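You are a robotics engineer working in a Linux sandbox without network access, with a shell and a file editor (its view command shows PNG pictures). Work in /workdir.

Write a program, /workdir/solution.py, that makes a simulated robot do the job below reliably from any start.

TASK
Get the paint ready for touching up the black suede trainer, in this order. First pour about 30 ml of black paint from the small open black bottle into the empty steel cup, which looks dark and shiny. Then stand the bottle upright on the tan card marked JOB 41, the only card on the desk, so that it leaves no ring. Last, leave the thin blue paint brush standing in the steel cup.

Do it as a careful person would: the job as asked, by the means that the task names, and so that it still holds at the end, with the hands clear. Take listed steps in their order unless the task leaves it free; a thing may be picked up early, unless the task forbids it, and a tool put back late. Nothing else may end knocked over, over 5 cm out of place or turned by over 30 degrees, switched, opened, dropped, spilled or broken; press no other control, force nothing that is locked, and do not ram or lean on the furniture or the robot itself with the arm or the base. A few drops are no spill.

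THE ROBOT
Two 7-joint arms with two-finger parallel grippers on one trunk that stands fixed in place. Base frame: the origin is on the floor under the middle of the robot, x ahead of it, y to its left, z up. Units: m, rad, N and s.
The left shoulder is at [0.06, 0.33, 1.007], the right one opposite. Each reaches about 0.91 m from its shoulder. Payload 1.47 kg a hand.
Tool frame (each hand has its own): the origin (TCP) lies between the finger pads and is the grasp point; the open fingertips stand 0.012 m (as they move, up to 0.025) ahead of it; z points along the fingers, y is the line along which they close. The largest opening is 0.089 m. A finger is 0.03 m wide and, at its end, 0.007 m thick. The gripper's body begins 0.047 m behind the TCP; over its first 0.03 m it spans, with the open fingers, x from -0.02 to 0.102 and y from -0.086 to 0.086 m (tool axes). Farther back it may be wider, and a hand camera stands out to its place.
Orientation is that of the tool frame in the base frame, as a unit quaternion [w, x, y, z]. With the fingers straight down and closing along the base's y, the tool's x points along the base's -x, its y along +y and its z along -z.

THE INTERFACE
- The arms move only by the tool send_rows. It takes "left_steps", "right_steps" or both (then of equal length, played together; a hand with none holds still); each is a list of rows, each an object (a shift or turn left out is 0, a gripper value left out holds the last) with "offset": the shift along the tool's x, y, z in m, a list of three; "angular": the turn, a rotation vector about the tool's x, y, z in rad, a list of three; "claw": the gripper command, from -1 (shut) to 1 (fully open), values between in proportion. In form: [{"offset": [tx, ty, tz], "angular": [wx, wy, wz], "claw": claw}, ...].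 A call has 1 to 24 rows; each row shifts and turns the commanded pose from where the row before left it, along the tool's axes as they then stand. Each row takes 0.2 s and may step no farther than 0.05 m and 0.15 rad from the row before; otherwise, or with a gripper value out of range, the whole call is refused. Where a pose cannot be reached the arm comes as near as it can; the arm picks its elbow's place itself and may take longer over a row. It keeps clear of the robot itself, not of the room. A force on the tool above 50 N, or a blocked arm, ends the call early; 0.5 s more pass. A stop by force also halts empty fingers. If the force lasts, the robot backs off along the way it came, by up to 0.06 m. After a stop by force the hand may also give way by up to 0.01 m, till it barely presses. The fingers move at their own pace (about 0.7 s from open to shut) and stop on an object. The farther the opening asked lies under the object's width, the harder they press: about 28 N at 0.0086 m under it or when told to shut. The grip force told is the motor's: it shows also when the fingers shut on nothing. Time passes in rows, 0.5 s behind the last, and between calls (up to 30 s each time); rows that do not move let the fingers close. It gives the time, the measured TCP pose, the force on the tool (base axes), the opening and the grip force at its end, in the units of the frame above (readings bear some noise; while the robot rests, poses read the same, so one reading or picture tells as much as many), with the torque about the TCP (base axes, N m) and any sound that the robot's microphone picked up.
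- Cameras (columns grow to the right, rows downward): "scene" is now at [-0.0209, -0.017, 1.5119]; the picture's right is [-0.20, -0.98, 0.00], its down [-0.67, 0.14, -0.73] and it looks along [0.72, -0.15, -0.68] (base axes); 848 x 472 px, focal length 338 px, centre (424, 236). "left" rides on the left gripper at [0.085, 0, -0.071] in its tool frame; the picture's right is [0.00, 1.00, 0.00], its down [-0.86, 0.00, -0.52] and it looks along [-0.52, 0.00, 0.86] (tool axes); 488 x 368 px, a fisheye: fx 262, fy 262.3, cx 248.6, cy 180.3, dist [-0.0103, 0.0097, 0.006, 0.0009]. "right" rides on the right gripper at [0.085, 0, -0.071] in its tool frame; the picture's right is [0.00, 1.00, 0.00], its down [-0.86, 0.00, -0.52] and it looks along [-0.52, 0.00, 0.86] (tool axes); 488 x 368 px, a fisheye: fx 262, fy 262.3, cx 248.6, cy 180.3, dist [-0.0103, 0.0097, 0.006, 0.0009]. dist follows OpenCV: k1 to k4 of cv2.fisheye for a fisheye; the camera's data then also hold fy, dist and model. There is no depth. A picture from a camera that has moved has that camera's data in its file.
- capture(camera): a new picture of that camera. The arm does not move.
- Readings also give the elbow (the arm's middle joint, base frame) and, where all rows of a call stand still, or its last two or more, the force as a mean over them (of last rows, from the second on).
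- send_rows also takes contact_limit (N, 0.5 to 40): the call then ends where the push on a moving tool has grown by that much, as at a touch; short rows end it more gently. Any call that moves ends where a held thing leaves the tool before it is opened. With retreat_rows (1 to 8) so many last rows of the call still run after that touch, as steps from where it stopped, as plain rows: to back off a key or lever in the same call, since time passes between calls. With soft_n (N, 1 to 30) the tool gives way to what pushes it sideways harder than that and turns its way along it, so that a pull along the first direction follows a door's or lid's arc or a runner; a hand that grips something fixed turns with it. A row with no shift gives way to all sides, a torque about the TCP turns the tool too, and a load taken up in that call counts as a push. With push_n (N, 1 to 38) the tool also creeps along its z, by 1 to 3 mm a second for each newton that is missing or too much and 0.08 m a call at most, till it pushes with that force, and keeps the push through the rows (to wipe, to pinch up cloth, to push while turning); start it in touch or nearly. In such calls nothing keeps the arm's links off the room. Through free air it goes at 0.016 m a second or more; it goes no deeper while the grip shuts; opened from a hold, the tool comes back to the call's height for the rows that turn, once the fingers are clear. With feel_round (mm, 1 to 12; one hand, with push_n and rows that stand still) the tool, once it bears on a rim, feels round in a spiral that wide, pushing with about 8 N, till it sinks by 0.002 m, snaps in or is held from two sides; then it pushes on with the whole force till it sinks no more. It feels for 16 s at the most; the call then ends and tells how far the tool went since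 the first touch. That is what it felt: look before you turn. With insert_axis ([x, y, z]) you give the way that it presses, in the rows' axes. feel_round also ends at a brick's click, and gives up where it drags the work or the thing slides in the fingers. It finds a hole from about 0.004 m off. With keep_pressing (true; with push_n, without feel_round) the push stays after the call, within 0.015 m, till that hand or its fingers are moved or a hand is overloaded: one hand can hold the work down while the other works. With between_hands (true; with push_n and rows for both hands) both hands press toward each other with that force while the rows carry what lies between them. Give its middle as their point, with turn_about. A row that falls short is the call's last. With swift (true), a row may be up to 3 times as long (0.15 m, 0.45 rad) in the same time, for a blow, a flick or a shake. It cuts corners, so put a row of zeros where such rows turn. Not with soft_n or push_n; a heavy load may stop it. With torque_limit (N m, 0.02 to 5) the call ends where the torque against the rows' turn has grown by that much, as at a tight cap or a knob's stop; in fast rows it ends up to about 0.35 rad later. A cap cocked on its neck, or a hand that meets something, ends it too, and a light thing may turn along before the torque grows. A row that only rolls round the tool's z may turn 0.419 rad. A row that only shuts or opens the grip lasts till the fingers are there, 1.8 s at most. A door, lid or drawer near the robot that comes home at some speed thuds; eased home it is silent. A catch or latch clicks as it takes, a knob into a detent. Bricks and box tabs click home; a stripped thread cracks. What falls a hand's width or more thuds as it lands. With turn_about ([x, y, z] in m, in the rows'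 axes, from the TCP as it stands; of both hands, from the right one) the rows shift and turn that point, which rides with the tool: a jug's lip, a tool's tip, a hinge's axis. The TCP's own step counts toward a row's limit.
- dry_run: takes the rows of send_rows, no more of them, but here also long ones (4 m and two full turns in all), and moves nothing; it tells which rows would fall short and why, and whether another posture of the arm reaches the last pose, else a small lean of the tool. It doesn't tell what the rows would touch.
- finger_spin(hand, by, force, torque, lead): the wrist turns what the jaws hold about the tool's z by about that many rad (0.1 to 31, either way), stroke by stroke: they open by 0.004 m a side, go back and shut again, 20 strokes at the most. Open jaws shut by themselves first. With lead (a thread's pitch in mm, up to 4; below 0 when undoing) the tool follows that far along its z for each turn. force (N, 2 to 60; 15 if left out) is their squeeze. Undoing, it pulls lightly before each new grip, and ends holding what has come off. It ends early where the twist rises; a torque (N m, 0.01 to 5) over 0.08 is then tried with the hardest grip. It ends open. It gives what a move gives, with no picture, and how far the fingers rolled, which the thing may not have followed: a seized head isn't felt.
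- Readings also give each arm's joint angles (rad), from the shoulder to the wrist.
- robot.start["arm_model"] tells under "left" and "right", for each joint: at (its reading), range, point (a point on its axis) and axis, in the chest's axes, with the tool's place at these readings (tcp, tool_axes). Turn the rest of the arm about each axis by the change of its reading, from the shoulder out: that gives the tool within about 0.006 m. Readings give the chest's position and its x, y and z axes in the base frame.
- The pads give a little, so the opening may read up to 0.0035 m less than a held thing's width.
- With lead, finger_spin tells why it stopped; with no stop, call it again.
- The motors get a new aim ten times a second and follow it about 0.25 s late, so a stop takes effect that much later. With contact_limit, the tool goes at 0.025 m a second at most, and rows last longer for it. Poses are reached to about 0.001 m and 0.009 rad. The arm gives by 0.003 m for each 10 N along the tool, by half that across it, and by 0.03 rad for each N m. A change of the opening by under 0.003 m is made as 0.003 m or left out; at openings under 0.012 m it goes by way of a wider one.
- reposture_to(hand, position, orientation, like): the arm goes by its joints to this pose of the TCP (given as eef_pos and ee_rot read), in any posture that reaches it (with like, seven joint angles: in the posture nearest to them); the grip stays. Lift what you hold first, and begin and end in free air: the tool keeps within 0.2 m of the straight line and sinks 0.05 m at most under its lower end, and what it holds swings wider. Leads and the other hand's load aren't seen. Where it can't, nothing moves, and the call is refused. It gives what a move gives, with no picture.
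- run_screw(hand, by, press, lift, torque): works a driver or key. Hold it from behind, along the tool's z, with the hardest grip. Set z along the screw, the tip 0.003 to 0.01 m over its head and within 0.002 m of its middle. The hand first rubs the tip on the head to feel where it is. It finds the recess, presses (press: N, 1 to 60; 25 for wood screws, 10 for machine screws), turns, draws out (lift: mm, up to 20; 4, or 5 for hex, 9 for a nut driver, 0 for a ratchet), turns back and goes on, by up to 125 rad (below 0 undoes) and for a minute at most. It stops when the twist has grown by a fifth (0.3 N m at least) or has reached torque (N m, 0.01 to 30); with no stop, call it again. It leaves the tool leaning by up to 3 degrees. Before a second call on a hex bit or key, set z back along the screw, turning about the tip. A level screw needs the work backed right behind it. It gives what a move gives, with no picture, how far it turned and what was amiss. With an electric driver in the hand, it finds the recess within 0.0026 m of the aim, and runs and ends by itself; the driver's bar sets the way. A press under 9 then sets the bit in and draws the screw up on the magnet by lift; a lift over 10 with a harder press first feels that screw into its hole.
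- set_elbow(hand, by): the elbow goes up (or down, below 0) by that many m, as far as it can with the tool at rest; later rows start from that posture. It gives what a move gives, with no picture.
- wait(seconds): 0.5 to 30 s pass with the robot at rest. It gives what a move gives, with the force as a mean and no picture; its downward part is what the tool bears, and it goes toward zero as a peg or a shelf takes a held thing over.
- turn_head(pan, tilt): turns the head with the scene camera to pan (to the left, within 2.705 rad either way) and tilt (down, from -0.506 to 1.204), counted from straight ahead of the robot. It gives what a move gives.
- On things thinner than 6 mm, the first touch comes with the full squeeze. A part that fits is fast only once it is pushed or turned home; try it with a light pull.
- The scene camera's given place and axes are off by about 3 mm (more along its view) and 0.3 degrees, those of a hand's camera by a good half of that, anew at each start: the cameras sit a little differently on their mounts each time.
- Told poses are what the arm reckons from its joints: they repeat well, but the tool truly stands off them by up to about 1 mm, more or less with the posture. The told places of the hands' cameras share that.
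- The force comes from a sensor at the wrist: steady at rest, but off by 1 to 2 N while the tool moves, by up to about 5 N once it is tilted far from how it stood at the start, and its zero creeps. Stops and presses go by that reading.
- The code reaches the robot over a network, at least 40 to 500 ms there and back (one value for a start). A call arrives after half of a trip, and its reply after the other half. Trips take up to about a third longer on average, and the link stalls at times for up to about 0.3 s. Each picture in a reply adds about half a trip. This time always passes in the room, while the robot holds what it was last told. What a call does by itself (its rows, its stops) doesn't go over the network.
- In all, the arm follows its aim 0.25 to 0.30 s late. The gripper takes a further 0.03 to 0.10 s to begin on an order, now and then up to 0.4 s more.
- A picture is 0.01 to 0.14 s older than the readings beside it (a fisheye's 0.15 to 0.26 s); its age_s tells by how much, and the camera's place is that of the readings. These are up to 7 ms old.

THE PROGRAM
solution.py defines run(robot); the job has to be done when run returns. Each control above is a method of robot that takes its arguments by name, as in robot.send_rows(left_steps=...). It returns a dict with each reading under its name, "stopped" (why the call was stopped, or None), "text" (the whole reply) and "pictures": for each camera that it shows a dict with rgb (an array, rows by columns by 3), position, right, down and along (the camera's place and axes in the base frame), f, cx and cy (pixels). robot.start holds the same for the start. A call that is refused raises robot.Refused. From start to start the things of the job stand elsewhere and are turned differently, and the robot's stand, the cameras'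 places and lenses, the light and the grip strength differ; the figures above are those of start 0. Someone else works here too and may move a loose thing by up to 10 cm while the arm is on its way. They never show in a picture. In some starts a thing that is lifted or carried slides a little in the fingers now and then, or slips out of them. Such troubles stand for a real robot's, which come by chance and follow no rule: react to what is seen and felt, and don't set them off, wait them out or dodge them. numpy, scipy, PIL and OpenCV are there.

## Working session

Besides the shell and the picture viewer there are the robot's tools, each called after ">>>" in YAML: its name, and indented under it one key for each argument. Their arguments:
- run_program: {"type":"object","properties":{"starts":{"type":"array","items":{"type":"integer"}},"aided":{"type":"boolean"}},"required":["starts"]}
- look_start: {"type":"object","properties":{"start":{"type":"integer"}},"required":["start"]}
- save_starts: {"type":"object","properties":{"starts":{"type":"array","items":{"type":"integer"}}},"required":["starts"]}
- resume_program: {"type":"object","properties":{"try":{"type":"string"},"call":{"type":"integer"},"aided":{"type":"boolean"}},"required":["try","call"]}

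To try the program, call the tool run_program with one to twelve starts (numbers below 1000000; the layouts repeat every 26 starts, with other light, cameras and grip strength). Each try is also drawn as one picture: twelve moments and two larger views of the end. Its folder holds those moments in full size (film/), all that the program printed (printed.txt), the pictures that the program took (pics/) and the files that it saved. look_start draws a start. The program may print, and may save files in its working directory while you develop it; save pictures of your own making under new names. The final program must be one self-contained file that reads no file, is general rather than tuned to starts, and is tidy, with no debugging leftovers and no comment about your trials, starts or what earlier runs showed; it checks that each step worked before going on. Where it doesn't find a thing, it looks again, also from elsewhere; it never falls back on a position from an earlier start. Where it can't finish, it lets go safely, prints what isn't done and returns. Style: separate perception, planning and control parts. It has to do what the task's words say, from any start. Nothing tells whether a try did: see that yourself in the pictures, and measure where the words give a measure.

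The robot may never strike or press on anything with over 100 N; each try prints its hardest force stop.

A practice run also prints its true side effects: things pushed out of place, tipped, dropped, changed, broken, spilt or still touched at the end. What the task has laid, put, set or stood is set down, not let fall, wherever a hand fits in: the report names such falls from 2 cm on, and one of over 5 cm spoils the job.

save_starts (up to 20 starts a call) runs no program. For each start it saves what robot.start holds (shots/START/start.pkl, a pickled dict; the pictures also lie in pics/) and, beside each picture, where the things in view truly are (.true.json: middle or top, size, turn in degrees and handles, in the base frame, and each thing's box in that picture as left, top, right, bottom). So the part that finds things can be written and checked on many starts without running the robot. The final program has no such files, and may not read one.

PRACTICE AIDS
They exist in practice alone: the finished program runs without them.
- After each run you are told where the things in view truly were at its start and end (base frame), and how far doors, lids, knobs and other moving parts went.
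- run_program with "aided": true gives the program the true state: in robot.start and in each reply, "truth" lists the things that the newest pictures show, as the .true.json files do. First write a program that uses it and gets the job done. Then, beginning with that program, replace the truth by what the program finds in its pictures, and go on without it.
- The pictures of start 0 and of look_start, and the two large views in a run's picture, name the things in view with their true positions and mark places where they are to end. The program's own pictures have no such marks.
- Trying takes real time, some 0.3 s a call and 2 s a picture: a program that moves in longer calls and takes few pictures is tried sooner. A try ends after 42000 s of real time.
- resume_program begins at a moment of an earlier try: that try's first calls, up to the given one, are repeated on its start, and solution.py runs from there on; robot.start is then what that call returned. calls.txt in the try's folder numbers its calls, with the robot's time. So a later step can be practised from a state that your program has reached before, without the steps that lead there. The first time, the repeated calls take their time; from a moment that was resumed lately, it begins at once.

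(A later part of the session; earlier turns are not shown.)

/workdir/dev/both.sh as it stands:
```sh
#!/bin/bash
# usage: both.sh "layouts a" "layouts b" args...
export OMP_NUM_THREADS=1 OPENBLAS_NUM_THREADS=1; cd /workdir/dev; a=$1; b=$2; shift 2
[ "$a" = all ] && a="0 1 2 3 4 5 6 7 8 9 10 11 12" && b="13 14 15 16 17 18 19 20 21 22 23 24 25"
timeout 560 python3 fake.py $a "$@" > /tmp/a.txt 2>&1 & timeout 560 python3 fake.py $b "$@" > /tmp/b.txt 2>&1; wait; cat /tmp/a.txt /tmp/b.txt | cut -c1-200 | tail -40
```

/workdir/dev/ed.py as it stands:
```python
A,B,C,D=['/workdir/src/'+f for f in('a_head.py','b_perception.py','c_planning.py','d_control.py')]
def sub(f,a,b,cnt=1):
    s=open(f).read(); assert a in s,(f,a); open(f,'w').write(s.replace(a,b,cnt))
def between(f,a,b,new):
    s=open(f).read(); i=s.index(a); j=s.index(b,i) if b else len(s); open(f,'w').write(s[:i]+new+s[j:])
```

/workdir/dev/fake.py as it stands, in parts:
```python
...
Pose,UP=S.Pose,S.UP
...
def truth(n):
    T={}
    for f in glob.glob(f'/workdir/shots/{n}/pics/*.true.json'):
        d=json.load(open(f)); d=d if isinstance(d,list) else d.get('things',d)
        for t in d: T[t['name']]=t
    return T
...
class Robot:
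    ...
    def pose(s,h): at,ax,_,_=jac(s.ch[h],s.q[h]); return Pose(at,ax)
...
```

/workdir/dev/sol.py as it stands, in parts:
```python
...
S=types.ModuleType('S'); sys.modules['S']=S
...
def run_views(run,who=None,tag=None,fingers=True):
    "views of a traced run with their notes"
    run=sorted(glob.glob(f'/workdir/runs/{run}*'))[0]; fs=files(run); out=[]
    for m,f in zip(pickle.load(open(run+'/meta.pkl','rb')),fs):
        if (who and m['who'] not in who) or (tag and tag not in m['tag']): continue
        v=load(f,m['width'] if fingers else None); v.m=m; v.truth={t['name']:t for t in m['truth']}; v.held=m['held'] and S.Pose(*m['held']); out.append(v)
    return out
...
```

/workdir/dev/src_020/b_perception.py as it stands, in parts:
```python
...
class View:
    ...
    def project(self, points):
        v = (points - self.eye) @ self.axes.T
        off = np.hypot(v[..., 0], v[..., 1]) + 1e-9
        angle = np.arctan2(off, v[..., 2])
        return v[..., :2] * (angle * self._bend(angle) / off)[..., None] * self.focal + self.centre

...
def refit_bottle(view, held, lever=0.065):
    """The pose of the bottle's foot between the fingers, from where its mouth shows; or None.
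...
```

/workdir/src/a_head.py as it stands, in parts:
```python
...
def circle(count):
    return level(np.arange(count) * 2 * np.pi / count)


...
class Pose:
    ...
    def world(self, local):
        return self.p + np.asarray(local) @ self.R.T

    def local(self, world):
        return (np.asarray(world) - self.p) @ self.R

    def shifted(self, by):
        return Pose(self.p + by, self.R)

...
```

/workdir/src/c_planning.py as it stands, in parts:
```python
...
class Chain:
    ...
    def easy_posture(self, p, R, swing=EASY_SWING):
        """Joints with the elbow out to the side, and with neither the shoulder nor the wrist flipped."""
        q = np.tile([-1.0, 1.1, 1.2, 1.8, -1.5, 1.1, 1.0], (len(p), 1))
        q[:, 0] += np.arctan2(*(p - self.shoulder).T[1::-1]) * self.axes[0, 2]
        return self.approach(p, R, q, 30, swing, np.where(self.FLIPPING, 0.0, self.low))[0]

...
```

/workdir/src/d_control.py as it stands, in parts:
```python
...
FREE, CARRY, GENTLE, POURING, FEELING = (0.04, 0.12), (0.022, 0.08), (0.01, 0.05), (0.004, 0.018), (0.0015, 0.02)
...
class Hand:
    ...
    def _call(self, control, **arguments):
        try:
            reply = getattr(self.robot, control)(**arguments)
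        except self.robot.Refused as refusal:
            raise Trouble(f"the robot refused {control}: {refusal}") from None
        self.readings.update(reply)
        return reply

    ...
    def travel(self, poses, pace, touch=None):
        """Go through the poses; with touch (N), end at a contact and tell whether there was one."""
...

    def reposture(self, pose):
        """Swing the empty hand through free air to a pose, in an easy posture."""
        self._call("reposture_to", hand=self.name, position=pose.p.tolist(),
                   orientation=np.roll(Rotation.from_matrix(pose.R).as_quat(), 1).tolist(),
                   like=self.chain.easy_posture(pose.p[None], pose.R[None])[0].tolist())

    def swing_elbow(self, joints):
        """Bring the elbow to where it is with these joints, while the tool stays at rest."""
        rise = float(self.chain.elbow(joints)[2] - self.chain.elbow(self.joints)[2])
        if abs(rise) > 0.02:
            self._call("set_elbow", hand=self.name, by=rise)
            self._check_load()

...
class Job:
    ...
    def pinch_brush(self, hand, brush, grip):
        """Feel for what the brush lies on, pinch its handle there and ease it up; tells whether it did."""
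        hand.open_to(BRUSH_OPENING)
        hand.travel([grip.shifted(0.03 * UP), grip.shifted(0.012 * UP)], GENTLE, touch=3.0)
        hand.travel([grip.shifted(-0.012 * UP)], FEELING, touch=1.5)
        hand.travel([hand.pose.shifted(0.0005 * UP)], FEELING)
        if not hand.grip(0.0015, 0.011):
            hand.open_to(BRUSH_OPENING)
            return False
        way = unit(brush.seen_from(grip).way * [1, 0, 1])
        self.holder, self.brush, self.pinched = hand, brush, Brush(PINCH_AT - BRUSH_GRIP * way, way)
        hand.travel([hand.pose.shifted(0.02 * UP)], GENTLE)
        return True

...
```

>>> run_program:
  starts: [1,5,12,23]
  aided: true

```text
start 1: the program ran to its end; ended at 29 s after 11 calls; force stops 0; side effects: none; picture: runs/021_start1/film.png
truly, at the start (base frame, m): black paint bottle middle [0.8, 0.37, 0.737], turned -45.0 degrees; steel cup middle [0.388, -0.273, 0.746], turned 48.0 degrees; job board middle [0.689, -0.104, 0.701], turned 117.0 degrees; paint brush middle [0.689, 0.183, 0.712], turned 86.0 degrees
truly, at the end (base frame, m): black paint bottle middle [0.8, 0.37, 0.737], turned -45.0 degrees; steel cup middle [0.388, -0.273, 0.746], turned 48.0 degrees; job board middle [0.689, -0.104, 0.701], turned 117.0 degrees; paint brush middle [0.689, 0.183, 0.712], turned 86.0 degrees
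truly, parts that move: padlock key turns from 0 (shut) to 90 (open) degrees: -0 at the start, -0 to -0 on the way, -0 at the end; brass key turns from -100 (shut) to 100 (open) degrees: -0 at the start, -0 to -0 on the way, -0 at the end; ticket button slides from 0 (shut) to 2 (open) mm: -0 at the start, -0 to -0 on the way, -0 at the end
l [0.45 0.67 1.04] [-0.48  0.13 -0.26  1.68  0.04  1.33  2.4 ] off 0.04 dt 4.3 None
   30 0.0 0.0 0.0   80 0.02 1.6 0.8   55 0.03 1.1 1.0  rest [-2.22  1.41  2.15  2.32 -1.18  1.26  0.22]
r [ 0.41 -0.22  1.1 ] [ 1.56 -0.72 -0.84  2.01 -0.52  1.65 -2.32] off 0.02 dt 6.0 None
   30 0.03 1.3 0.3   80 0.02 1.4 0.4   55 0.02 1.2 1.2  rest [-2.17  1.48  2.17  2.31 -1.23  1.33  0.25]

start 5: the program ran to its end; ended at 30 s after 11 calls; force stops 0; side effects: none; picture: runs/021_start5/film.png
truly, at the start (base frame, m): black paint bottle middle [0.521, 0.324, 0.737], turned -91.0 degrees; steel cup middle [0.582, -0.33, 0.746], turned -43.0 degrees; job board middle [0.772, -0.182, 0.701], turned 155.0 degrees; paint brush middle [0.558, 0.067, 0.712], turned 131.0 degrees; black paint cap middle [0.49, 0.165, 0.709], turned 15.0 degrees; phone middle [0.554, 0.085, 0.704], turned 1.0 degrees; padlock key middle [0.582, 0.149, 0.713], turned to -0.0 degrees (shut 0.0, open 90.0); motorbike key middle [0.51, 0.193, 0.705], turned 170.0 degrees; suede trainer middle [0.569, -0.125, 0.756], turned 125.0 degrees; brass key middle [0.565, 0.209, 0.706], turned to -0.0 degrees (shut -100.0, open 100.0); key remote middle [0.526, 0.238, 0.707], turned 46.0 degrees; empty sachet middle [0.615, 0.086, 0.701], its own corners [[0.6, 0.063, 0.7], [0.63, 0.064, 0.7], [0.629, 0.109, 0.7], [0.599, 0.108, 0.7]], 100% lying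 open; padlock middle [0.632, 0.147, 0.711], turned -3.0 degrees; sauce cap middle [0.697, 0.336, 0.902], turned -78.0 degrees; key bunch middle [0.569, 0.225, 0.703], turned 0.0 degrees; drawer key middle [0.568, 0.222, 0.701], turned to 0.0 degrees (shut -100.0, open 100.0)
truly, at the end (base frame, m): black paint bottle middle [0.521, 0.324, 0.737], turned -91.0 degrees; steel cup middle [0.582, -0.33, 0.746], turned -43.0 degrees; job board middle [0.772, -0.182, 0.701], turned 155.0 degrees; paint brush middle [0.558, 0.067, 0.712], turned 131.0 degrees; sauce cap middle [0.697, 0.336, 0.902], turned -78.0 degrees; sauce bottle middle [0.697, 0.336, 0.804], turned -78.0 degrees
truly, parts that move: padlock key turns from 0 (shut) to 90 (open) degrees: -0 at the start, -0 to -0 on the way, -0 at the end; brass key turns from -100 (shut) to 100 (open) degrees: -0 at the start, -0 to -0 on the way, -0 at the end; drawer key turns from -100 (shut) to 100 (open) degrees: 0 at the start, 0 to 0 on the way, 0 at the end; padlock shackle turns from 0 (shut) to -180 (open) degrees: -183.6 at the start, -183.6 to -183.6 on the way, -183.6 at the end; ticket button slides from 0 (shut) to 2 (open) mm: -0 at the start, -0 to -0 on the way, -0 at the end
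l [0.45 0.09 1.03] [ 0.5  -0.05  0.05  1.91  0.    1.28 -2.59] off 0.03 dt 5.6 None
   30 0.01 0.0 0.0   80 0.02 1.5 1.2   55 0.03 1.3 1.1  rest [-2.23  1.4   2.15  2.32 -1.17  1.25  0.23]
r [ 0.41 -0.22  1.04] [ 1.37 -0.62 -0.81  2.18 -0.44  1.43 -2.41] off 0.02 dt 5.4 None
   30 0.03 1.2 0.7   80 0.02 1.5 1.1   55 0.03 1.2 1.1  rest [-2.16  1.48  2.17  2.3  -1.22  1.33  0.24]

start 12: the program ran to its end; ended at 30 s after 11 calls; force stops 0; side effects: none; picture: runs/021_start12/film.png
truly, at the start (base frame, m): black paint bottle middle [0.561, 0.397, 0.737], turned 87.0 degrees; steel cup middle [0.625, -0.433, 0.746], turned 175.0 degrees; job board middle [0.822, -0.192, 0.701], turned 10.0 degrees; paint brush middle [0.558, 0.117, 0.712], turned 131.0 degrees; black paint cap middle [0.49, 0.215, 0.709], turned 15.0 degrees; phone middle [0.554, 0.135, 0.704], turned 1.0 degrees; padlock key middle [0.582, 0.199, 0.713], turned to -0.0 degrees (shut 0.0, open 90.0); motorbike key middle [0.51, 0.243, 0.705], turned 170.0 degrees; sauce cap middle [0.697, 0.386, 0.902], turned -78.0 degrees; empty sachet middle [0.615, 0.136, 0.701], its own corners [[0.6, 0.113, 0.7], [0.63, 0.114, 0.7], [0.629, 0.159, 0.7], [0.599, 0.158, 0.7]], 100% lying open; brass key middle [0.565, 0.259, 0.706], turned to -0.0 degrees (shut -100.0, open 100.0); key remote middle [0.526, 0.288, 0.707], turned 46.0 degrees; padlock middle [0.632, 0.197, 0.711], turned -3.0 degrees; key bunch middle [0.569, 0.275, 0.703], turned 0.0 degrees; suede trainer middle [0.569, -0.075, 0.756], turned 125.0 degrees; stud box lid middle [0.595, 0.31, 0.728], turned 1.0 degrees
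truly, at the end (base frame, m): black paint bottle middle [0.561, 0.397, 0.737], turned 87.0 degrees; steel cup middle [0.625, -0.433, 0.746], turned 175.0 degrees; job board middle [0.822, -0.192, 0.701], turned 10.0 degrees; paint brush middle [0.558, 0.117, 0.712], turned 131.0 degrees; sauce cap middle [0.697, 0.386, 0.902], turned -78.0 degrees; sauce bottle middle [0.697, 0.386, 0.804], turned -78.0 degrees; flask cap middle [0.802, 0.381, 0.881], turned -78.0 degrees; stud box lid middle [0.595, 0.31, 0.728], turned 1.0 degrees
truly, parts that move: padlock key turns from 0 (shut) to 90 (open) degrees: -0 at the start, -0 to -0 on the way, -0 at the end; brass key turns from -100 (shut) to 100 (open) degrees: -0 at the start, -0 to -0 on the way, -0 at the end; padlock shackle turns from 0 (shut) to -180 (open) degrees: -183.6 at the start, -183.6 to -183.6 on the way, -183.6 at the end; ticket button slides from 0 (shut) to 2 (open) mm: -0 at the start, -0 to -0 on the way, -0 at the end
l [0.45 0.12 1.06] [ 0.73 -0.14 -0.21  1.93 -0.03  1.35 -2.62] off 0.04 dt 5.1 None
   30 0.0 0.0 0.0   80 0.02 1.6 0.5   55 0.04 1.2 0.7  rest [-2.22  1.4   2.15  2.31 -1.17  1.26  0.22]
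r [ 0.33 -0.21  1.13] [ 1.11 -0.68 -0.43  2.1  -0.27  1.67 -2.4 ] off 0.02 dt 6.0 None
   30 0.02 1.3 1.0   80 0.03 1.5 1.2   55 0.02 1.2 1.6  rest [-2.17  1.48  2.17  2.31 -1.23  1.34  0.25]

start 23: the program ran to its end; ended at 28 s after 11 calls; force stops 0; side effects: none; picture: runs/021_start23/film.png
truly, at the start (base frame, m): black paint bottle middle [0.878, 0.38, 0.737], turned -56.0 degrees; steel cup middle [0.274, -0.153, 0.746], turned -38.0 degrees; job board middle [0.711, -0.202, 0.701], turned -179.0 degrees; paint brush middle [0.689, 0.183, 0.712], turned 86.0 degrees
truly, at the end (base frame, m): black paint bottle middle [0.878, 0.38, 0.737], turned -56.0 degrees; steel cup middle [0.274, -0.153, 0.746], turned -38.0 degrees; job board middle [0.711, -0.202, 0.701], turned -179.0 degrees; paint brush middle [0.689, 0.183, 0.712], turned 86.0 degrees
truly, parts that move: padlock key turns from 0 (shut) to 90 (open) degrees: -0 at the start, -0 to -0 on the way, -0 at the end; brass key turns from -100 (shut) to 100 (open) degrees: -0 at the start, -0 to -0 on the way, -0 at the end; ticket button slides from 0 (shut) to 2 (open) mm: -0 at the start, -0 to -0 on the way, -0 at the end
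l [0.35 0.61 1.04] [-0.67 -0.27 -0.09  2.11 -0.03  1.3   2.39] off 0.04 dt 4.0 None
   30 0.02 0.0 0.0   80 0.01 1.5 1.4   55 0.01 1.1 1.2  rest [-2.25  1.38  2.14  2.33 -1.15  1.22  0.21]
r [ 0.35 -0.17  1.1 ] [ 1.06 -0.53 -0.41  2.09 -0.2   1.54 -2.42] off 0.02 dt 5.6 None
   30 0.03 1.1 1.0   80 0.02 1.4 1.3   55 0.03 1.1 1.0  rest [-2.17  1.48  2.17  2.31 -1.23  1.33  0.24]
```

```bash
cd /workdir && for d in runs/019* runs/020*; do grep -A14 "refit_brush Brush" $d/log.txt | grep -E "^[0-9.]+ [lr] " | sed -n '3,5p' | sed -E 's/send_rows p\[ *[-0-9.]+ +[-0-9.]+ +//; s/q\[.*\]//; s/stopped in row [0-9]+ \([a-z]+ hand\): the force on the tool//' | cut -c1-60 | tr '\n' '|' | sed "s|^|${d:9} |"; echo; done | grep -v '^$'; sed -n '240,262p' runs/020_start57/log.txt | grep -E "^[0-9.]+ |VIEW|brush" | cut -c1-150; grep -A40 "TEXT" runs/020_start57/log.txt | grep -i -m3 -E "stopped|limit|50" | cut -c1-400
```

```text
start13 343.2 l 0.7336] w0.0216 F[0.0, -0.2, 0.6]   changed by as mu|344.6 l 0.7336] w0.0216 F[0.0, 0.1, 0.2]  |345.6 l 0.7347] w0.0060 F[-0.07, 0.07, 0.44]  |
start3 375.7 r 0.7339] w0.0224 F[0.2, -0.2, 0.2]   changed by as mu|377.1 r 0.7339] w0.0224 F[0.3, -0.2, -0.1]  |378.2 r 0.7345] w0.0056 F[0.25, 0.02, 0.56]  |
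start6 320.8 l 0.7337] w0.0220 F[-0.3, 0.2, 0.3]   changed by as mu|322.4 l 0.7349] w0.0220 F[-0.5, 0.2, 0.1]  |323.5 l 0.7348] w0.0060 F[-0.47, 0.16, 0.1]  |
start8 338.7 r 0.7336] w0.0224 F[0.1, 0.4, 1.2]   changed by as muc|340.1 r 0.7337] w0.0224 F[0.3, 0.4, 0.8]  |341.1 r 0.7347] w0.0056 F[0.38, 0.23, 1.43]  |
start57 370.9 l 0.735 ] w0.0217 F[-0.4, 0.4, 0.5]   changed by as mu|372.4 l 0.735 ] w0.0217 F[-0.2, 0.6, 0.0]  |373.7 l 0.7385] w0.0000 F[-0.57, 0.62, 1.44]   passed its li|
start59 414.6 l 0.7341] w0.0221 F[0.5, 0.2, -0.3]   changed by as mu|416.1 l 0.7341] w0.0221 F[0.3, 0.0, -0.5]  |417.1 l 0.7355] w0.0058 F[0.05, 0.2, -0.48]  |
start62 353.0 r 0.7341] w0.0218 F[-0.2, 0.4, 0.8]   changed by as mu|354.5 r 0.7354] w0.0218 F[0.2, 0.3, 0.7]  |355.9 r 0.7354] w0.0061 F[0.19, 0.16, 0.62]  |
start66 501.6 l 0.7339] w0.0224 F[0.4, -0.8, 0.4]   changed by as mu|503.0 l 0.7339] w0.0224 F[0.4, -0.7, 0.4]  |504.0 l 0.7346] w0.0056 F[0.16, -0.87, 0.4]  |
start68 462.4 r 0.7334] w0.0215 F[-0.6, 0.5, 0.2]   changed by as mu|463.9 r 0.7346] w0.0215 F[-0.8, 0.2, -0.1]  |465.1 r 0.7346] w0.0055 F[-0.65, 0.38, -0.1]  |
start71 429.9 l 0.7333] w0.0220 F[0.7, -0.5, 0.6]   changed by as mu|431.8 l 0.7333] w0.0220 F[0.4, -0.5, 0.5]  |433.2 l 0.7343] w0.0060 F[0.32, -0.49, 0.35]  |
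start73 505.2 r 0.733 ] w0.0216 F[-0.2, -0.2, 0.4]   changed by as m|506.7 r 0.7331] w0.0216 F[0.0, -0.2, -0.3]  |507.9 r 0.7342] w0.0059 F[-0.18, 0.0, -0.11]  |
374.9 l send_rows p[0.5788 0.0412 0.7369] w0.0220 F[-0.13, 0.57, 0.66] q[-2.14 -0.93  2.5   1.52  0.55  1.01 -0.65] 
377.7 l send_rows p[0.5798 0.0418 0.8707] w0.0220 F[0.2, 1.0, -0.6] q[-2.09 -0.74  2.39  1.44  0.45  1.27 -0.6 ] 
381.1 l send_rows p[0.5258 0.1021 0.9004] w0.0220 F[-0.3, 0.4, 0.2] q[-1.    0.2   1.5   2.45  0.83  0.08 -1.22] 
  VIEW 42 left look_around_load  black paint bottle[0.771, -0.183, 0.739]t0 steel cup[0.516, -0.273, 0.746]t0 paint brush[0.556, 0.065, 0.712]t68
   find_brush Brush(butt=array([ 0.6175, -0.0067,  0.7108]), way=array([-0.6633,  0.7484,  0.    ]))
left_joint angles: [-2.136, -0.927, 2.501, 1.517, 0.553, 1.012, -0.646]
right_eef_pos: [0.3798, -0.4502, 1.0999]
397.6 l send_rows p[0.5737 0.0414 0.7337] w0.0220 F[0.1, 0.5, 0.3] q[-0.01  0.85  0.62  1.69 -0.65  0.82  0.06] stopped in row 10 (left hand): the force on the tool changed by as much as was asked; the commanded pose now lies on the row's line, as far along as the tool got
```

```bash
cd /workdir/dev && cat > e4.py <<'E'
from ed import *
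sub(D,'hand.travel([hand.pose.shifted(0.0005 * UP)], FEELING)','hand.travel([hand.pose.shifted(0.0012 * UP)], FEELING)')
between(D,'    def reposture(self','    def swing_elbow','''    def reposture(self, pose):
        """Swing the empty hand through free air to a pose in an easy posture; where that is refused, go straight."""
        try:
            self._call("reposture_to", hand=self.name, position=pose.p.tolist(),
                       orientation=np.roll(Rotation.from_matrix(pose.R).as_quat(), 1).tolist(),
                       like=self.chain.easy_posture(pose.p[None], pose.R[None])[0].tolist())
        except Trouble:
            self.travel([pose], FREE)

''')
E
python3 e4.py; grep -h "refit_bottle (" ../runs/020_start61/log.txt | sed 's/array//g; s/  */ /g' | cut -c1-90 | tail -14;  OMP_NUM_THREADS=1 timeout 200 python3 fake.py 25 -l 1.5 -v 2>&1 | cut -c1-170 | grep -e stand_on -e Done -e done; ./both.sh all all -l 1.5 -m 0.1 -s 1 | awk '{ $6="";$7="";$8="";$9=""; print}' | cut -c1-190
```

```text
 refit_bottle (([ 16.5, 0.7, -23. ]), 'tilt', 1.4, ([ 0.4861, -0.1977, 0.8929]))
 refit_bottle (([ 27.9, 0.4, -25.8]), 'tilt', 0.0, ([ 0.4854, -0.1959, 0.7392]))
 refit_bottle (([ 27.5, 0.2, -25.5]), 'tilt', 0.2, ([ 0.4855, -0.1957, 0.7388]))
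 refit_bottle (([ 28.2, 1.7, -27.1]), 'tilt', 0.0, ([ 0.4847, -0.1977, 0.739 ]))
 refit_bottle (([ 28.2, -0.3, -27.1]), 'tilt', 0.1, ([ 0.4851, -0.196 , 0.7391]))
 refit_bottle (([ 27.6, -0.8, -27.9]), 'tilt', 0.9, ([ 0.6591, -0.2857, 0.7956]))
 refit_bottle (([ 28.2, -1.5, -28. ]), 'tilt', 42.1, ([ 0.7188, -0.3387, 0.8522]))
 refit_bottle (([ 28.3, -1. , -28.6]), 'tilt', 0.2, ([ 0.6576, -0.3047, 0.7968]))
 refit_bottle (([ 19. , -0.5, -29.9]), 'tilt', 40.7, ([ 0.7042, -0.3398, 0.8492]))
 refit_bottle (([ 19.4, -0.8, -30.3]), 'tilt', 6.5, ([ 0.6543, -0.3047, 0.7901]))
 refit_bottle (([ 18.8, 1.6, -31.4]), 'tilt', 41.6, ([ 0.7588, -0.2795, 0.8499]))
 refit_bottle (([ 1.6, -0.6, -30.1]), 'tilt', 10.9, ([ 0.6523, -0.2858, 0.7843]))
 refit_bottle (([-15.9, -0.8, -24. ]), 'tilt', 9.8, ([ 0.5373, -0.1297, 0.877 ]))
 refit_bottle (([-42.8, 0.9, -5.2]), 'tilt', 17.3, ([ 0.7628, -0.155 , 0.7548]))
  plan right stand_on_card 4.91 [-1.38  0.97  1.42  2.3  -2.16  0.97  1.71] sw [0.96] [ 0.775 -0.144  0.899] head -9 pitch 42
  plan right stand_on_card 3.29 [-0.49  1.06  1.19  1.58 -1.93  0.96  1.48] sw [0.95] [ 0.882 -0.147  0.737] head -10 pitch 42
25 Done.     ml 33 t 318 cpu 13 el13 l: q2  0.60 q6  0.39 lim 0.23 sw  0.69..1.67 r: q2  0.46 q6  0.33 lim 0.27 sw  0.39..1.75 worst pick_brush 2.0
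0 Done. ml 33 t     l: q2 0.60 q6 0.42 lim 0.23 sw 0.69..1.65 r: q2 0.53 q6 0.33 lim 0.32 sw 0.41..1.76 worst pick_brush 2.0
1 Done. ml 33 t     l: q2 -1.17 q6 0.28 lim 0.20 sw -0.42..1.87 r: q2 0.35 q6 0.21 lim 0.09 sw 0.36..1.75 worst rest -0.9
2 Done. ml 32 t     l: q2 0.31 q6 0.22 lim 0.20 sw 0.30..2.06 r: q2 0.73 q6 0.30 lim 0.32 sw 0.73..1.75 worst pick_brush 2.1
3 Done. ml 38 t     l: q2 0.60 q6 0.39 lim 0.23 sw 0.62..1.69 r: q2 0.48 q6 0.40 lim 0.32 sw 0.49..1.78 worst pick_brush 1.6
4 Done. ml 31 t     l: q2 0.60 q6 0.44 lim 0.23 sw 0.66..1.43 r: q2 0.46 q6 0.33 lim 0.11 sw 0.40..1.83 worst pick_brush 1.3
5 Done. ml 31 t     l: q2 0.51 q6 0.40 lim 0.23 sw 0.54..1.48 r: q2 0.48 q6 0.40 lim 0.32 sw 0.49..1.75 worst pick_brush 1.3
6 Done. ml 33 t     l: q2 0.31 q6 0.42 lim 0.23 sw 0.31..1.81 r: q2 0.73 q6 0.34 lim 0.32 sw 0.53..1.75 worst pick_brush 2.6
7 Done. ml 31 t     l: q2 0.60 q6 0.43 lim 0.23 sw 0.69..2.01 r: q2 0.04 q6 0.30 lim 0.32 sw 0.04..1.75 worst pick_brush 2.5
8 Done. ml 31 t     9 l: q2 0.60 q6 0.35 lim 0.23 sw 0.69..1.72 r: q2 0.46 q6 0.38 lim 0.32 sw 0.39..1.75 worst pick_brush 2.1
9 Done. ml 31 t     l: q2 0.60 q6 0.42 lim 0.23 sw 0.69..1.56 r: q2 0.56 q6 0.31 lim 0.18 sw 0.35..1.75 worst stand_on_c 1.7
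10 Done. ml 31 t     8 l: q2 0.16 q6 0.31 lim 0.23 sw 0.16..1.73 r: q2 0.52 q6 0.39 lim 0.32 sw 0.40..1.75 worst pick_brush 2.3
11 Done. ml 35 t     l: q2 0.60 q6 0.41 lim 0.23 sw 0.69..1.80 r: q2 0.73 q6 0.24 lim 0.32 sw 0.48..1.75 worst pick_brush 2.6
12 Done. ml 30 t     l: q2 0.60 q6 0.39 lim 0.23 sw 0.69..1.54 r: q2 0.62 q6 0.42 lim 0.32 sw 0.64..1.75 worst pick_brush 0.7
13 Done. ml 32 t     l: q2 0.60 q6 0.45 lim 0.20 sw 0.69..2.15 r: q2 0.83 q6 0.33 lim 0.32 sw 0.81..1.75 worst pick_brush 1.2
14 Done. ml 39 t     l: q2 0.60 q6 0.41 lim 0.23 sw 0.69..1.82 r: q2 0.30 q6 0.46 lim 0.32 sw 0.30..1.75 worst pick_brush 2.6
15 Done. ml 33 t     l: q2 0.15 q6 0.23 lim 0.23 sw 0.15..1.43 r: q2 0.52 q6 0.40 lim 0.32 sw 0.53..1.75 worst pick_brush 1.3
16 Done. ml 31 t     l: q2 0.17 q6 0.32 lim 0.23 sw 0.17..1.74 r: q2 0.53 q6 0.34 lim 0.32 sw 0.41..1.75 worst pick_brush 2.0
17 Done. ml 40 t     l: q2 0.60 q6 0.38 lim 0.23 sw 0.62..1.96 r: q2 0.53 q6 0.19 lim 0.32 sw 0.53..1.75 worst pick_brush 2.2
18 Done. ml 36 t     l: q2 0.60 q6 0.34 lim 0.23 sw 0.69..1.74 r: q2 0.46 q6 0.35 lim 0.32 sw 0.39..1.78 worst pick_brush 1.6
19 Done. ml 28 t     l: q2 0.59 q6 0.37 lim 0.23 sw 0.63..2.05 r: q2 0.12 q6 0.36 lim 0.32 sw 0.12..1.75 worst stand_on_c 2.5
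20 Not done: ml 0     el 0 l: q2 0.10 q6 0.26 lim 0.23 sw 0.11..1.43 r: q2 0.97 q6 1.18 lim 0.32 sw 1.00..1.75 worst pick_bottl 4.4 6 there is no free spot for the b
21 Done. ml 33 t     l: q2 0.50 q6 0.34 lim 0.23 sw 0.53..1.48 r: q2 0.47 q6 0.33 lim 0.10 sw 0.48..1.75 worst stand_on_c 0.9
22 Done. ml 31 t     l: q2 0.60 q6 0.44 lim 0.23 sw 0.69..1.72 r: q2 -0.44 q6 -0.00 lim 0.32 sw -0.06..1.75 worst pick_brush 1.5
23 Done. ml 35 t     l: q2 0.58 q6 0.33 lim 0.17 sw 0.60..2.09 r: q2 0.43 q6 0.20 lim 0.09 sw 0.43..1.75 worst pick_bottl 1.5
24 Done. ml 59 t     l: q2 0.60 q6 0.39 lim 0.23 sw 0.69..1.67 r: q2 0.52 q6 0.21 lim 0.32 sw 0.42..1.90 worst pick_brush 1.1
25 Done. ml 34 t     l: q2 0.60 q6 0.39 lim 0.23 sw 0.69..1.67 r: q2 0.46 q6 0.33 lim 0.32 sw 0.39..1.75 worst pick_brush 2.0
```

```bash
cd /workdir && cat > dev/slips.py <<'E'
import re,glob,sys,numpy as np
for r in sys.argv[1:]:
  for d in sorted(glob.glob(f'/workdir/runs/{r}*')):
    last=None; who=''; out=[]; t=0; tl=0; dips=0
    for l in open(d+'/log.txt'):
        m=re.match(r'([\d.]+) [lr] ',l)
        if m: t=float(m[1])
        m=re.match(r'\s+VIEW \d+ (\w+) (\w+)',l)
        if m: who=m[2]; hand=m[1][0]
        m=re.match(r'\s+refit_bottle \(array\(\[(.*?)\]\)',l)
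        if m:
            v=np.array([float(x) for x in m[1].split(',')])
            if last is not None and who!='grip_bottle' and np.linalg.norm(v-last)>4: out.append(f"{hand}{tl:.0f}-{t:.0f}s {lw[:4]}>{who[:4]} ({last[0]:.0f},{last[2]:.0f})->({v[0]:.0f},{v[2]:.0f})")
            last=v; tl=t; lw=who
    if out: print(d.split('/')[-1],*out,sep='\n    ')
E
python3 dev/slips.py 016 019 020
```

```text
016_start11
    r242-248s view>tip_ (29,-25)->(21,-26)
    r263-270s view>tip_ (21,-27)->(15,-30)
    r413-417s view>chec (11,-28)->(-4,-24)
016_start2
    r193-200s view>tip_ (28,-25)->(22,-24)
    r283-320s tip_>view (26,-28)->(19,-30)
    r369-405s tip_>view (18,-32)->(14,-31)
    r405-409s view>chec (14,-31)->(11,-27)
016_start3
    r276-311s tip_>view (27,-27)->(23,-30)
    r311-314s view>chec (23,-30)->(13,-27)
    r314-321s chec>chec (13,-27)->(19,-33)
    r336-344s chec>chec (17,-31)->(9,-26)
019_start3
    r220-227s view>tip_ (27,-24)->(21,-27)
    r227-241s tip_>view (21,-27)->(11,-27)
    r288-323s tip_>view (10,-26)->(15,-28)
020_start57
    l100-121s grip>chec (20,-22)->(14,-24)
020_start59
    r179-214s tip_>view (27,-27)->(24,-23)
    r219-251s tip_>view (26,-24)->(19,-24)
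    r257-288s tip_>view (19,-24)->(12,-25)
    r367-374s chec>stan (11,-24)->(7,-27)
020_start61
    r315-321s view>tip_ (28,-29)->(19,-30)
    r344-378s tip_>view (19,-31)->(2,-30)
    r378-381s view>chec (2,-30)->(-16,-24)
    r381-388s chec>stan (-16,-24)->(-43,-5)
020_start70
    l112-132s grip>chec (21,-23)->(18,-20)
    r345-385s tip_>view (27,-25)->(31,-20)
    r385-392s view>tip_ (31,-20)->(21,-22)
    r460-498s tip_>view (22,-21)->(18,-25)
    r498-503s view>chec (18,-25)->(13,-28)
    r503-512s chec>stan (13,-28)->(10,-30)
020_start73
    l97-113s grip>chec (20,-22)->(10,-24)
    r442-455s grip>chec (28,-26)->(17,-23)
020_start77
    r157-185s grip>view (28,-27)->(24,-25)
    r185-194s view>tip_ (24,-25)->(28,-20)
    r361-397s tip_>view (28,-25)->(23,-24)
    r397-401s view>chec (23,-24)->(14,-27)
```

```bash
cd /workdir/dev && cat > t43.py <<'E'
from sol import *
np.set_printoptions(precision=1)
for run in sys.argv[1:]:
  print(run)
  for v in run_views(run,fingers=False):
    b=v.truth.get('black paint bottle')
    if v.held and b and v.m['hand']=='right':
        c=v.tool.local(np.array(b['centre']))*1000
        print(round(v.m['t']),v.m['who'][:12],'centre',c,'tilt',b['tilt'],'pitch',round(np.degrees(-np.arcsin(v.tool.R[2,2]))),'roll',round(np.degrees(np.arcsin(v.tool.R[2,1]))),'w',round(v.m['width']*1000,1))
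E
timeout 100 python3 t43.py 020_start61 020_start59 | cut -c1-110; sed -n '262,292p' ../runs/020_start61/log.txt | grep -E "^[0-9.]+ r" | cut -c1-125
```

```text
020_start61
265 look_around_ centre [ 3.7 -0.6  1.6] tilt 0 pitch 42 roll 0 w 47.5
273 view_into_cu centre [2.2 0.4 0.4] tilt 1 pitch 42 roll 0 w 46.8
282 tip_bottle centre [1.8 1.5 0.2] tilt 42 pitch 48 roll 35 w 46.8
313 view_into_cu centre [ 2.5 -0.3  0.6] tilt 1 pitch 43 roll 0 w 46.4
321 tip_bottle centre [-3.8  0.   0.5] tilt 41 pitch 39 roll 40 w 46.4
331 view_into_cu centre [-4.3  0.1  0.2] tilt 4 pitch 43 roll 0 w 46.4
344 tip_bottle centre [-8.  -2.3  0.3] tilt 43 pitch 51 roll -36 w 46.1
375 view_into_cu centre [-13.2  -0.6   3.1] tilt 9 pitch 49 roll 0 w 46.1
381 look_around_ centre [-17.    0.2   3.5] tilt 4 pitch 60 roll 0 w 46.1
381 check_grip centre [-18.    0.4   3.8] tilt 4 pitch 60 roll 0 w 46.1
388 stand_on_car centre [-18.2  -0.4   4.2] tilt 4 pitch 70 roll -1 w 46.1
020_start59
164 look_around_ centre [-1.1  0.1 -7.4] tilt 0 pitch 42 roll 0 w 46.4
171 view_into_cu centre [-1.4  0.9 -7.1] tilt 0 pitch 42 roll 0 w 46.4
179 tip_bottle centre [-2.   0.  -6.2] tilt 43 pitch 85 roll 0 w 46.4
211 view_into_cu centre [-3.1 -0.1 -4.3] tilt 0 pitch 42 roll 0 w 46.1
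219 tip_bottle centre [-4.1  0.6 -3. ] tilt 41 pitch 83 roll 0 w 46.1
248 view_into_cu centre [-6.4  0.6 -2.2] tilt 5 pitch 41 roll 0 w 46.1
257 tip_bottle centre [-7.6  0.2 -1. ] tilt 41 pitch 87 roll 0 w 46.1
286 view_into_cu centre [-12.    0.8  -0.2] tilt 8 pitch 45 roll 0 w 46.1
294 tip_bottle centre [-13.1   0.2   1. ] tilt 40 pitch 88 roll 0 w 46.1
323 view_into_cu centre [-11.7   0.5  -0.1] tilt 2 pitch 50 roll 0 w 46.1
331 tip_bottle centre [-13.1   0.6   0.4] tilt 40 pitch 88 roll 0 w 46.1
360 view_into_cu centre [-11.8   1.   -0.3] tilt 2 pitch 50 roll 0 w 46.1
367 look_around_ centre [-12.   -0.7   0.3] tilt 2 pitch 50 roll 0 w 46.1
367 check_grip centre [-12.   -0.6   0.2] tilt 2 pitch 50 roll 0 w 46.1
374 stand_on_car centre [-15.3  -1.1   0.8] tilt 6 pitch 50 roll 0 w 46.1
347.0 r send_rows p[ 0.7631 -0.2837  0.8428] w0.0461 F[4.6, 3.0, -0.6] q[-2.48 -0.84  2.51  1.93  0.09 -0.38  2.24] 
350.6 r send_rows p[ 0.7626 -0.2834  0.8402] w0.0461 F[5.2, 3.2, -1.1] q[-2.53 -0.92  2.56  1.94  0.15 -0.65  2.33] 
355.2 r wait p[ 0.7627 -0.2833  0.8405] w0.0461 F[5.22, 3.15, -0.91] q[-2.53 -0.92  2.56  1.94  0.15 -0.65  2.33] 
357.6 r send_rows p[ 0.7635 -0.2843  0.843 ] w0.0461 F[4.5, 3.0, -0.7] q[-2.47 -0.84  2.49  1.92  0.08 -0.33  2.24] 
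359.6 r wait p[ 0.7636 -0.284   0.843 ] w0.0461 F[4.49, 2.98, -0.65] q[-2.47 -0.84  2.49  1.92  0.08 -0.33  2.24] 
362.6 r send_rows p[ 0.7605 -0.2845  0.851 ] w0.0461 F[3.4, 2.6, 0.0] q[-2.43 -0.79  2.44  1.7  -0.06  0.31  2.11] 
365.4 r send_rows p[ 0.752  -0.2905  0.8533] w0.0461 F[2.2, 3.1, 0.4] q[-2.49 -0.9   2.48  1.37 -0.12  0.84  1.96] 
370.3 r send_rows p[ 0.6647 -0.2876  0.861 ] w0.0461 F[3.8, 2.1, -0.6] q[-2.44 -0.46  2.4   2.18 -0.77 -0.11  1.14] 
372.9 r send_rows p[ 0.6633 -0.289   0.7969] w0.0461 F[3.5, 2.2, -0.6] q[-2.37 -0.7   2.32  2.17 -0.67 -0.3   1.2 ] 
374.9 r wait p[ 0.6634 -0.2888  0.7968] w0.0461 F[3.58, 2.3, -0.46] q[-2.37 -0.7   2.32  2.17 -0.67 -0.3   1.2 ] 
377.6 r send_rows p[ 0.6634 -0.2881  0.8607] w0.0461 F[3.6, 2.4, -0.7] q[-2.4  -0.47  2.37  2.2  -0.74 -0.14  1.13] 
380.7 r send_rows p[ 0.5565 -0.1328  0.9005] w0.0461 F[3.0, 1.4, -0.5] q[-2.18 -0.1   2.58  2.3  -0.62  0.37  1.08] 
384.8 r send_rows p[ 0.7885 -0.1703  0.9024] w0.0461 F[2.2, 1.6, -0.3] q[-2.57 -1.    2.54  0.92  0.26  1.08  0.8 ] 
388.1 r send_rows p[ 0.7882 -0.1729  0.7998] w0.0461 F[2.0, 1.3, -0.2] q[-2.54 -1.12  2.53  1.03  0.34  0.89  0.81] 
390.4 r send_rows p[ 0.7964 -0.1805  0.8072] w0.0461 F[1.1, 0.5, -0.7] q[-2.8  -1.38  2.6   0.38  0.41  1.32  0.83] 
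```

```bash
cd /workdir/dev && cat t34.py | head -40; cat > t44.py <<'E'
from sol import *
ims=[]
for run,ts in [('020_start61',(331,375,381,388)),('020_start59',(367,374))]:
  done=set()
  for v in run_views(run,fingers=False):
    t=round(v.m['t'])
    if t in ts and t not in done and v.held:
        done.add(t); im=(255*(v.rgb/255)**0.5).astype(np.uint8)[...,::-1].copy(); im=cv2.resize(im,None,fx=2,fy=2)
        h=S.refit_bottle(v,v.held)
        for P,c in ((v.held,(0,255,0)),(h,(0,0,255))):
            if P:
                for p in v.project(v.tool.world(P.world(0.074*S.UP+0.015*S.circle(32)))): cv2.circle(im,tuple((2*p+0.5).astype(int)),1,c,-1)
        ims.append(im[330:736,290:710])
cv2.imwrite('m.png',np.vstack([np.hstack(ims[:3]),np.hstack(ims[3:6])]))
E
timeout 100 python3 t44.py
```

```text
from t33 import *
for run in sys.argv[1:]:
    held=None; out=[]; ref=None
    for v in run_views(run,fingers=False):
        if 'black paint bottle' not in v.truth: continue
        if v.m['who']=='grip_bottle' or (v.m['who']=='pick_bottle' and v.m['width']<0.055):
            if v.m['width']<0.055:
                c=np.array(v.truth['black paint bottle']['centre'])-0.037*S.UP
                held=S.refit_bottle(v,S.Pose(v.tool.local(c),v.tool.R.T),np.inf); ref=held and v.tool.world(held.world(0.037*S.UP))-c-0.037*S.UP
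                ref=held and ref@v.tool.R
            continue
        if v.held is None or held is None or v.m['who'] in('look_around_load','views_around_load'): continue
        e=S.refit_bottle(v,held)
        if e is None: out.append('None'); continue
        held=e; tp,c=true_swing(v,S.Pose(e.p-ref,e.R)); m=c+0.037*np.array([np.cos(np.radians(tp)),0,-np.sin(np.radians(tp))])
        d=(e.world(0.074*S.UP)-ref-m)*1000
        out.append(f"{v.m['n']}:{tp:.0f}{pitch(e)-tp:+.0f}({d[0]:.0f},{d[2]:.0f})")
    print(run,' '.join(out))
```

View /workdir/dev/m.png

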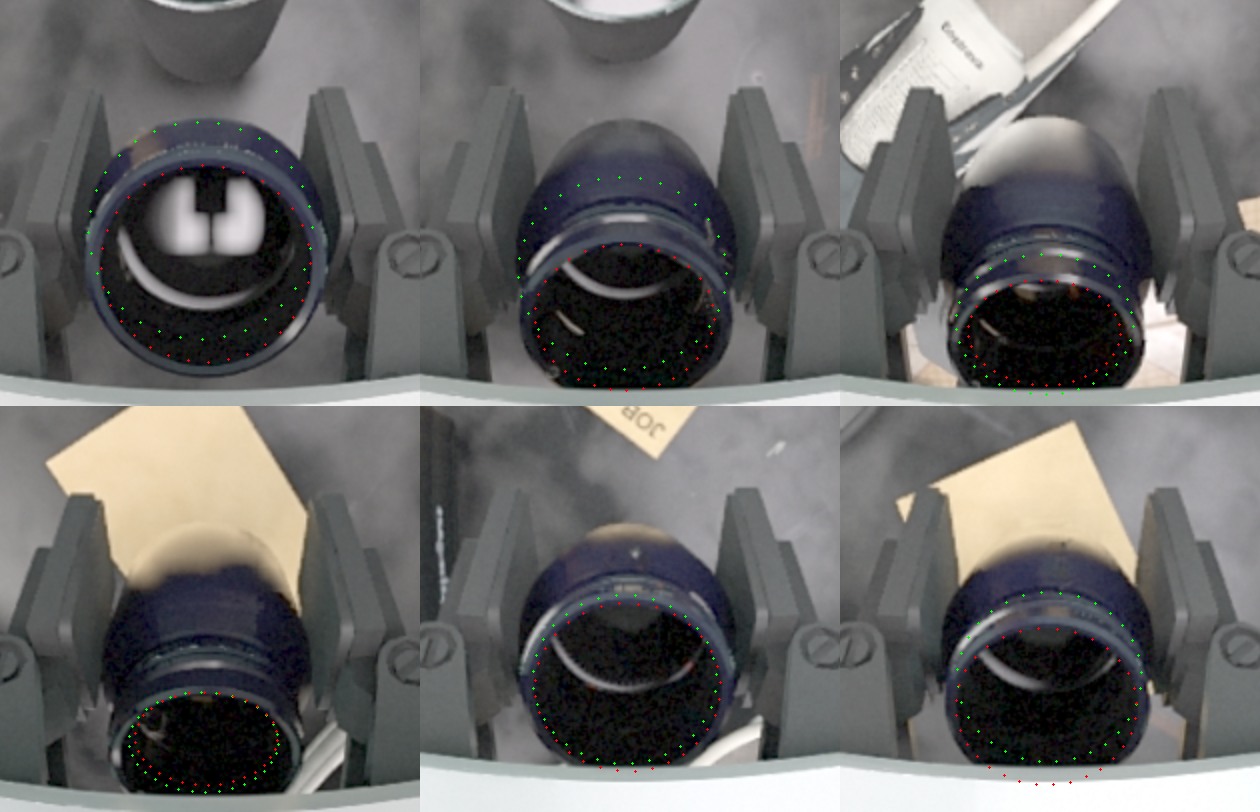

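```bash
cd /workdir/dev && cat > t45.py <<'E'
from sol import *
np.set_printoptions(precision=3)
out=[]
for d in sorted(glob.glob('/workdir/runs/020*'))+sorted(glob.glob('/workdir/runs/019*')):
    vs=run_views(d.split('/')[-1],who=['survey'],fingers=False)
    for h in ('left','right'):
        w=[v for v in vs if v.m['hand']==h]; m=np.median([v.rgb.mean(2) for v in w],0); v=w[0]; row=[]
        for a in (-0.6,-0.4,-0.2,0,0.2,0.4,0.6):
            c=int(v.centre[0]+a*v.focal[0]); col=m[300:,c-3:c+4].mean(1); top=np.median(col[-4:])
            k=len(col)-1
            while k>0 and col[k]>0.62*top: k-=1
            row.append((300+k-v.centre[1])/v.focal[1])
        out.append(row+[(368-v.centre[1])/v.focal[1]])
out=np.array(out); print(np.percentile(out,[0,10,50,90,100],axis=0))
E
timeout 300 python3 t45.py; cat t33.py | head -30
```

```text
[[0.571 0.521 0.456 0.456 0.494 0.578 0.578 0.716]
 [0.582 0.602 0.599 0.461 0.599 0.599 0.583 0.716]
 [0.605 0.63  0.641 0.632 0.647 0.636 0.609 0.716]
 [0.631 0.67  0.681 0.684 0.681 0.673 0.631 0.716]
 [0.639 0.681 0.693 0.697 0.697 0.681 0.647 0.716]]
import sys; sys.path.insert(0,'dev')
from t15 import *
def held_views(runs):
    for run in runs:
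        for v in run_views(run,fingers=False):
            if v.held is None or 'black paint bottle' not in v.truth: continue
            if v.m['who'] in('look_around_load',): continue
            yield run,v
def true_swing(v,est):
    "in-hand pitch of the bottle that fits the true tilt, nearest to what centre and mouth say"
    t=v.truth['black paint bottle']; c=v.tool.local(np.array(t['centre'])); m=est.world(0.074*S.UP)
    rough=np.degrees(np.arctan2(-(m-c)[2],(m-c)[0])); ps=np.arange(-10,70,0.5)
    ax=np.c_[np.cos(np.radians(ps)),0*ps,-np.sin(np.radians(ps))]; tl=np.degrees(np.arccos(np.clip((ax@v.tool.R.T)[:,2],-1,1)))
    return ps[np.argmin(((tl-t['tilt'])/0.7)**2+((ps-rough)/4)**2)],c
pitch=lambda h:np.degrees(np.arctan2(-h.R[2,2],h.R[0,2]))
if __name__=='__main__':
    ims=[];lab=[]
    for run,v in held_views(sys.argv[1:]):
        e=S.refit_bottle(v,v.held)
        if e is None: print(run,v.m['n'],'None'); continue
        tp,c=true_swing(v,e); print(run,v.m['n'],v.m['who'][:12],'mouth',(e.world(0.074*S.UP)*1000).round(1),'centre',(c*1000).round(0),'true pitch',tp,'est',round(pitch(e),1))
        if abs(tp-42)>3 or len(ims)<2:
            im=(255*(v.rgb[170:,130:370]/255)**0.5).astype(np.uint8)[...,::-1].copy(); ims.append(im); lab.append(f"{run[-4:]} {v.m['n']} {tp} {pitch(e):.0f}")
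    mont(ims[::max(1,len(ims)//24+1)],6,'dev/m.png',1.0,lab[::max(1,len(ims)//24+1)])
```

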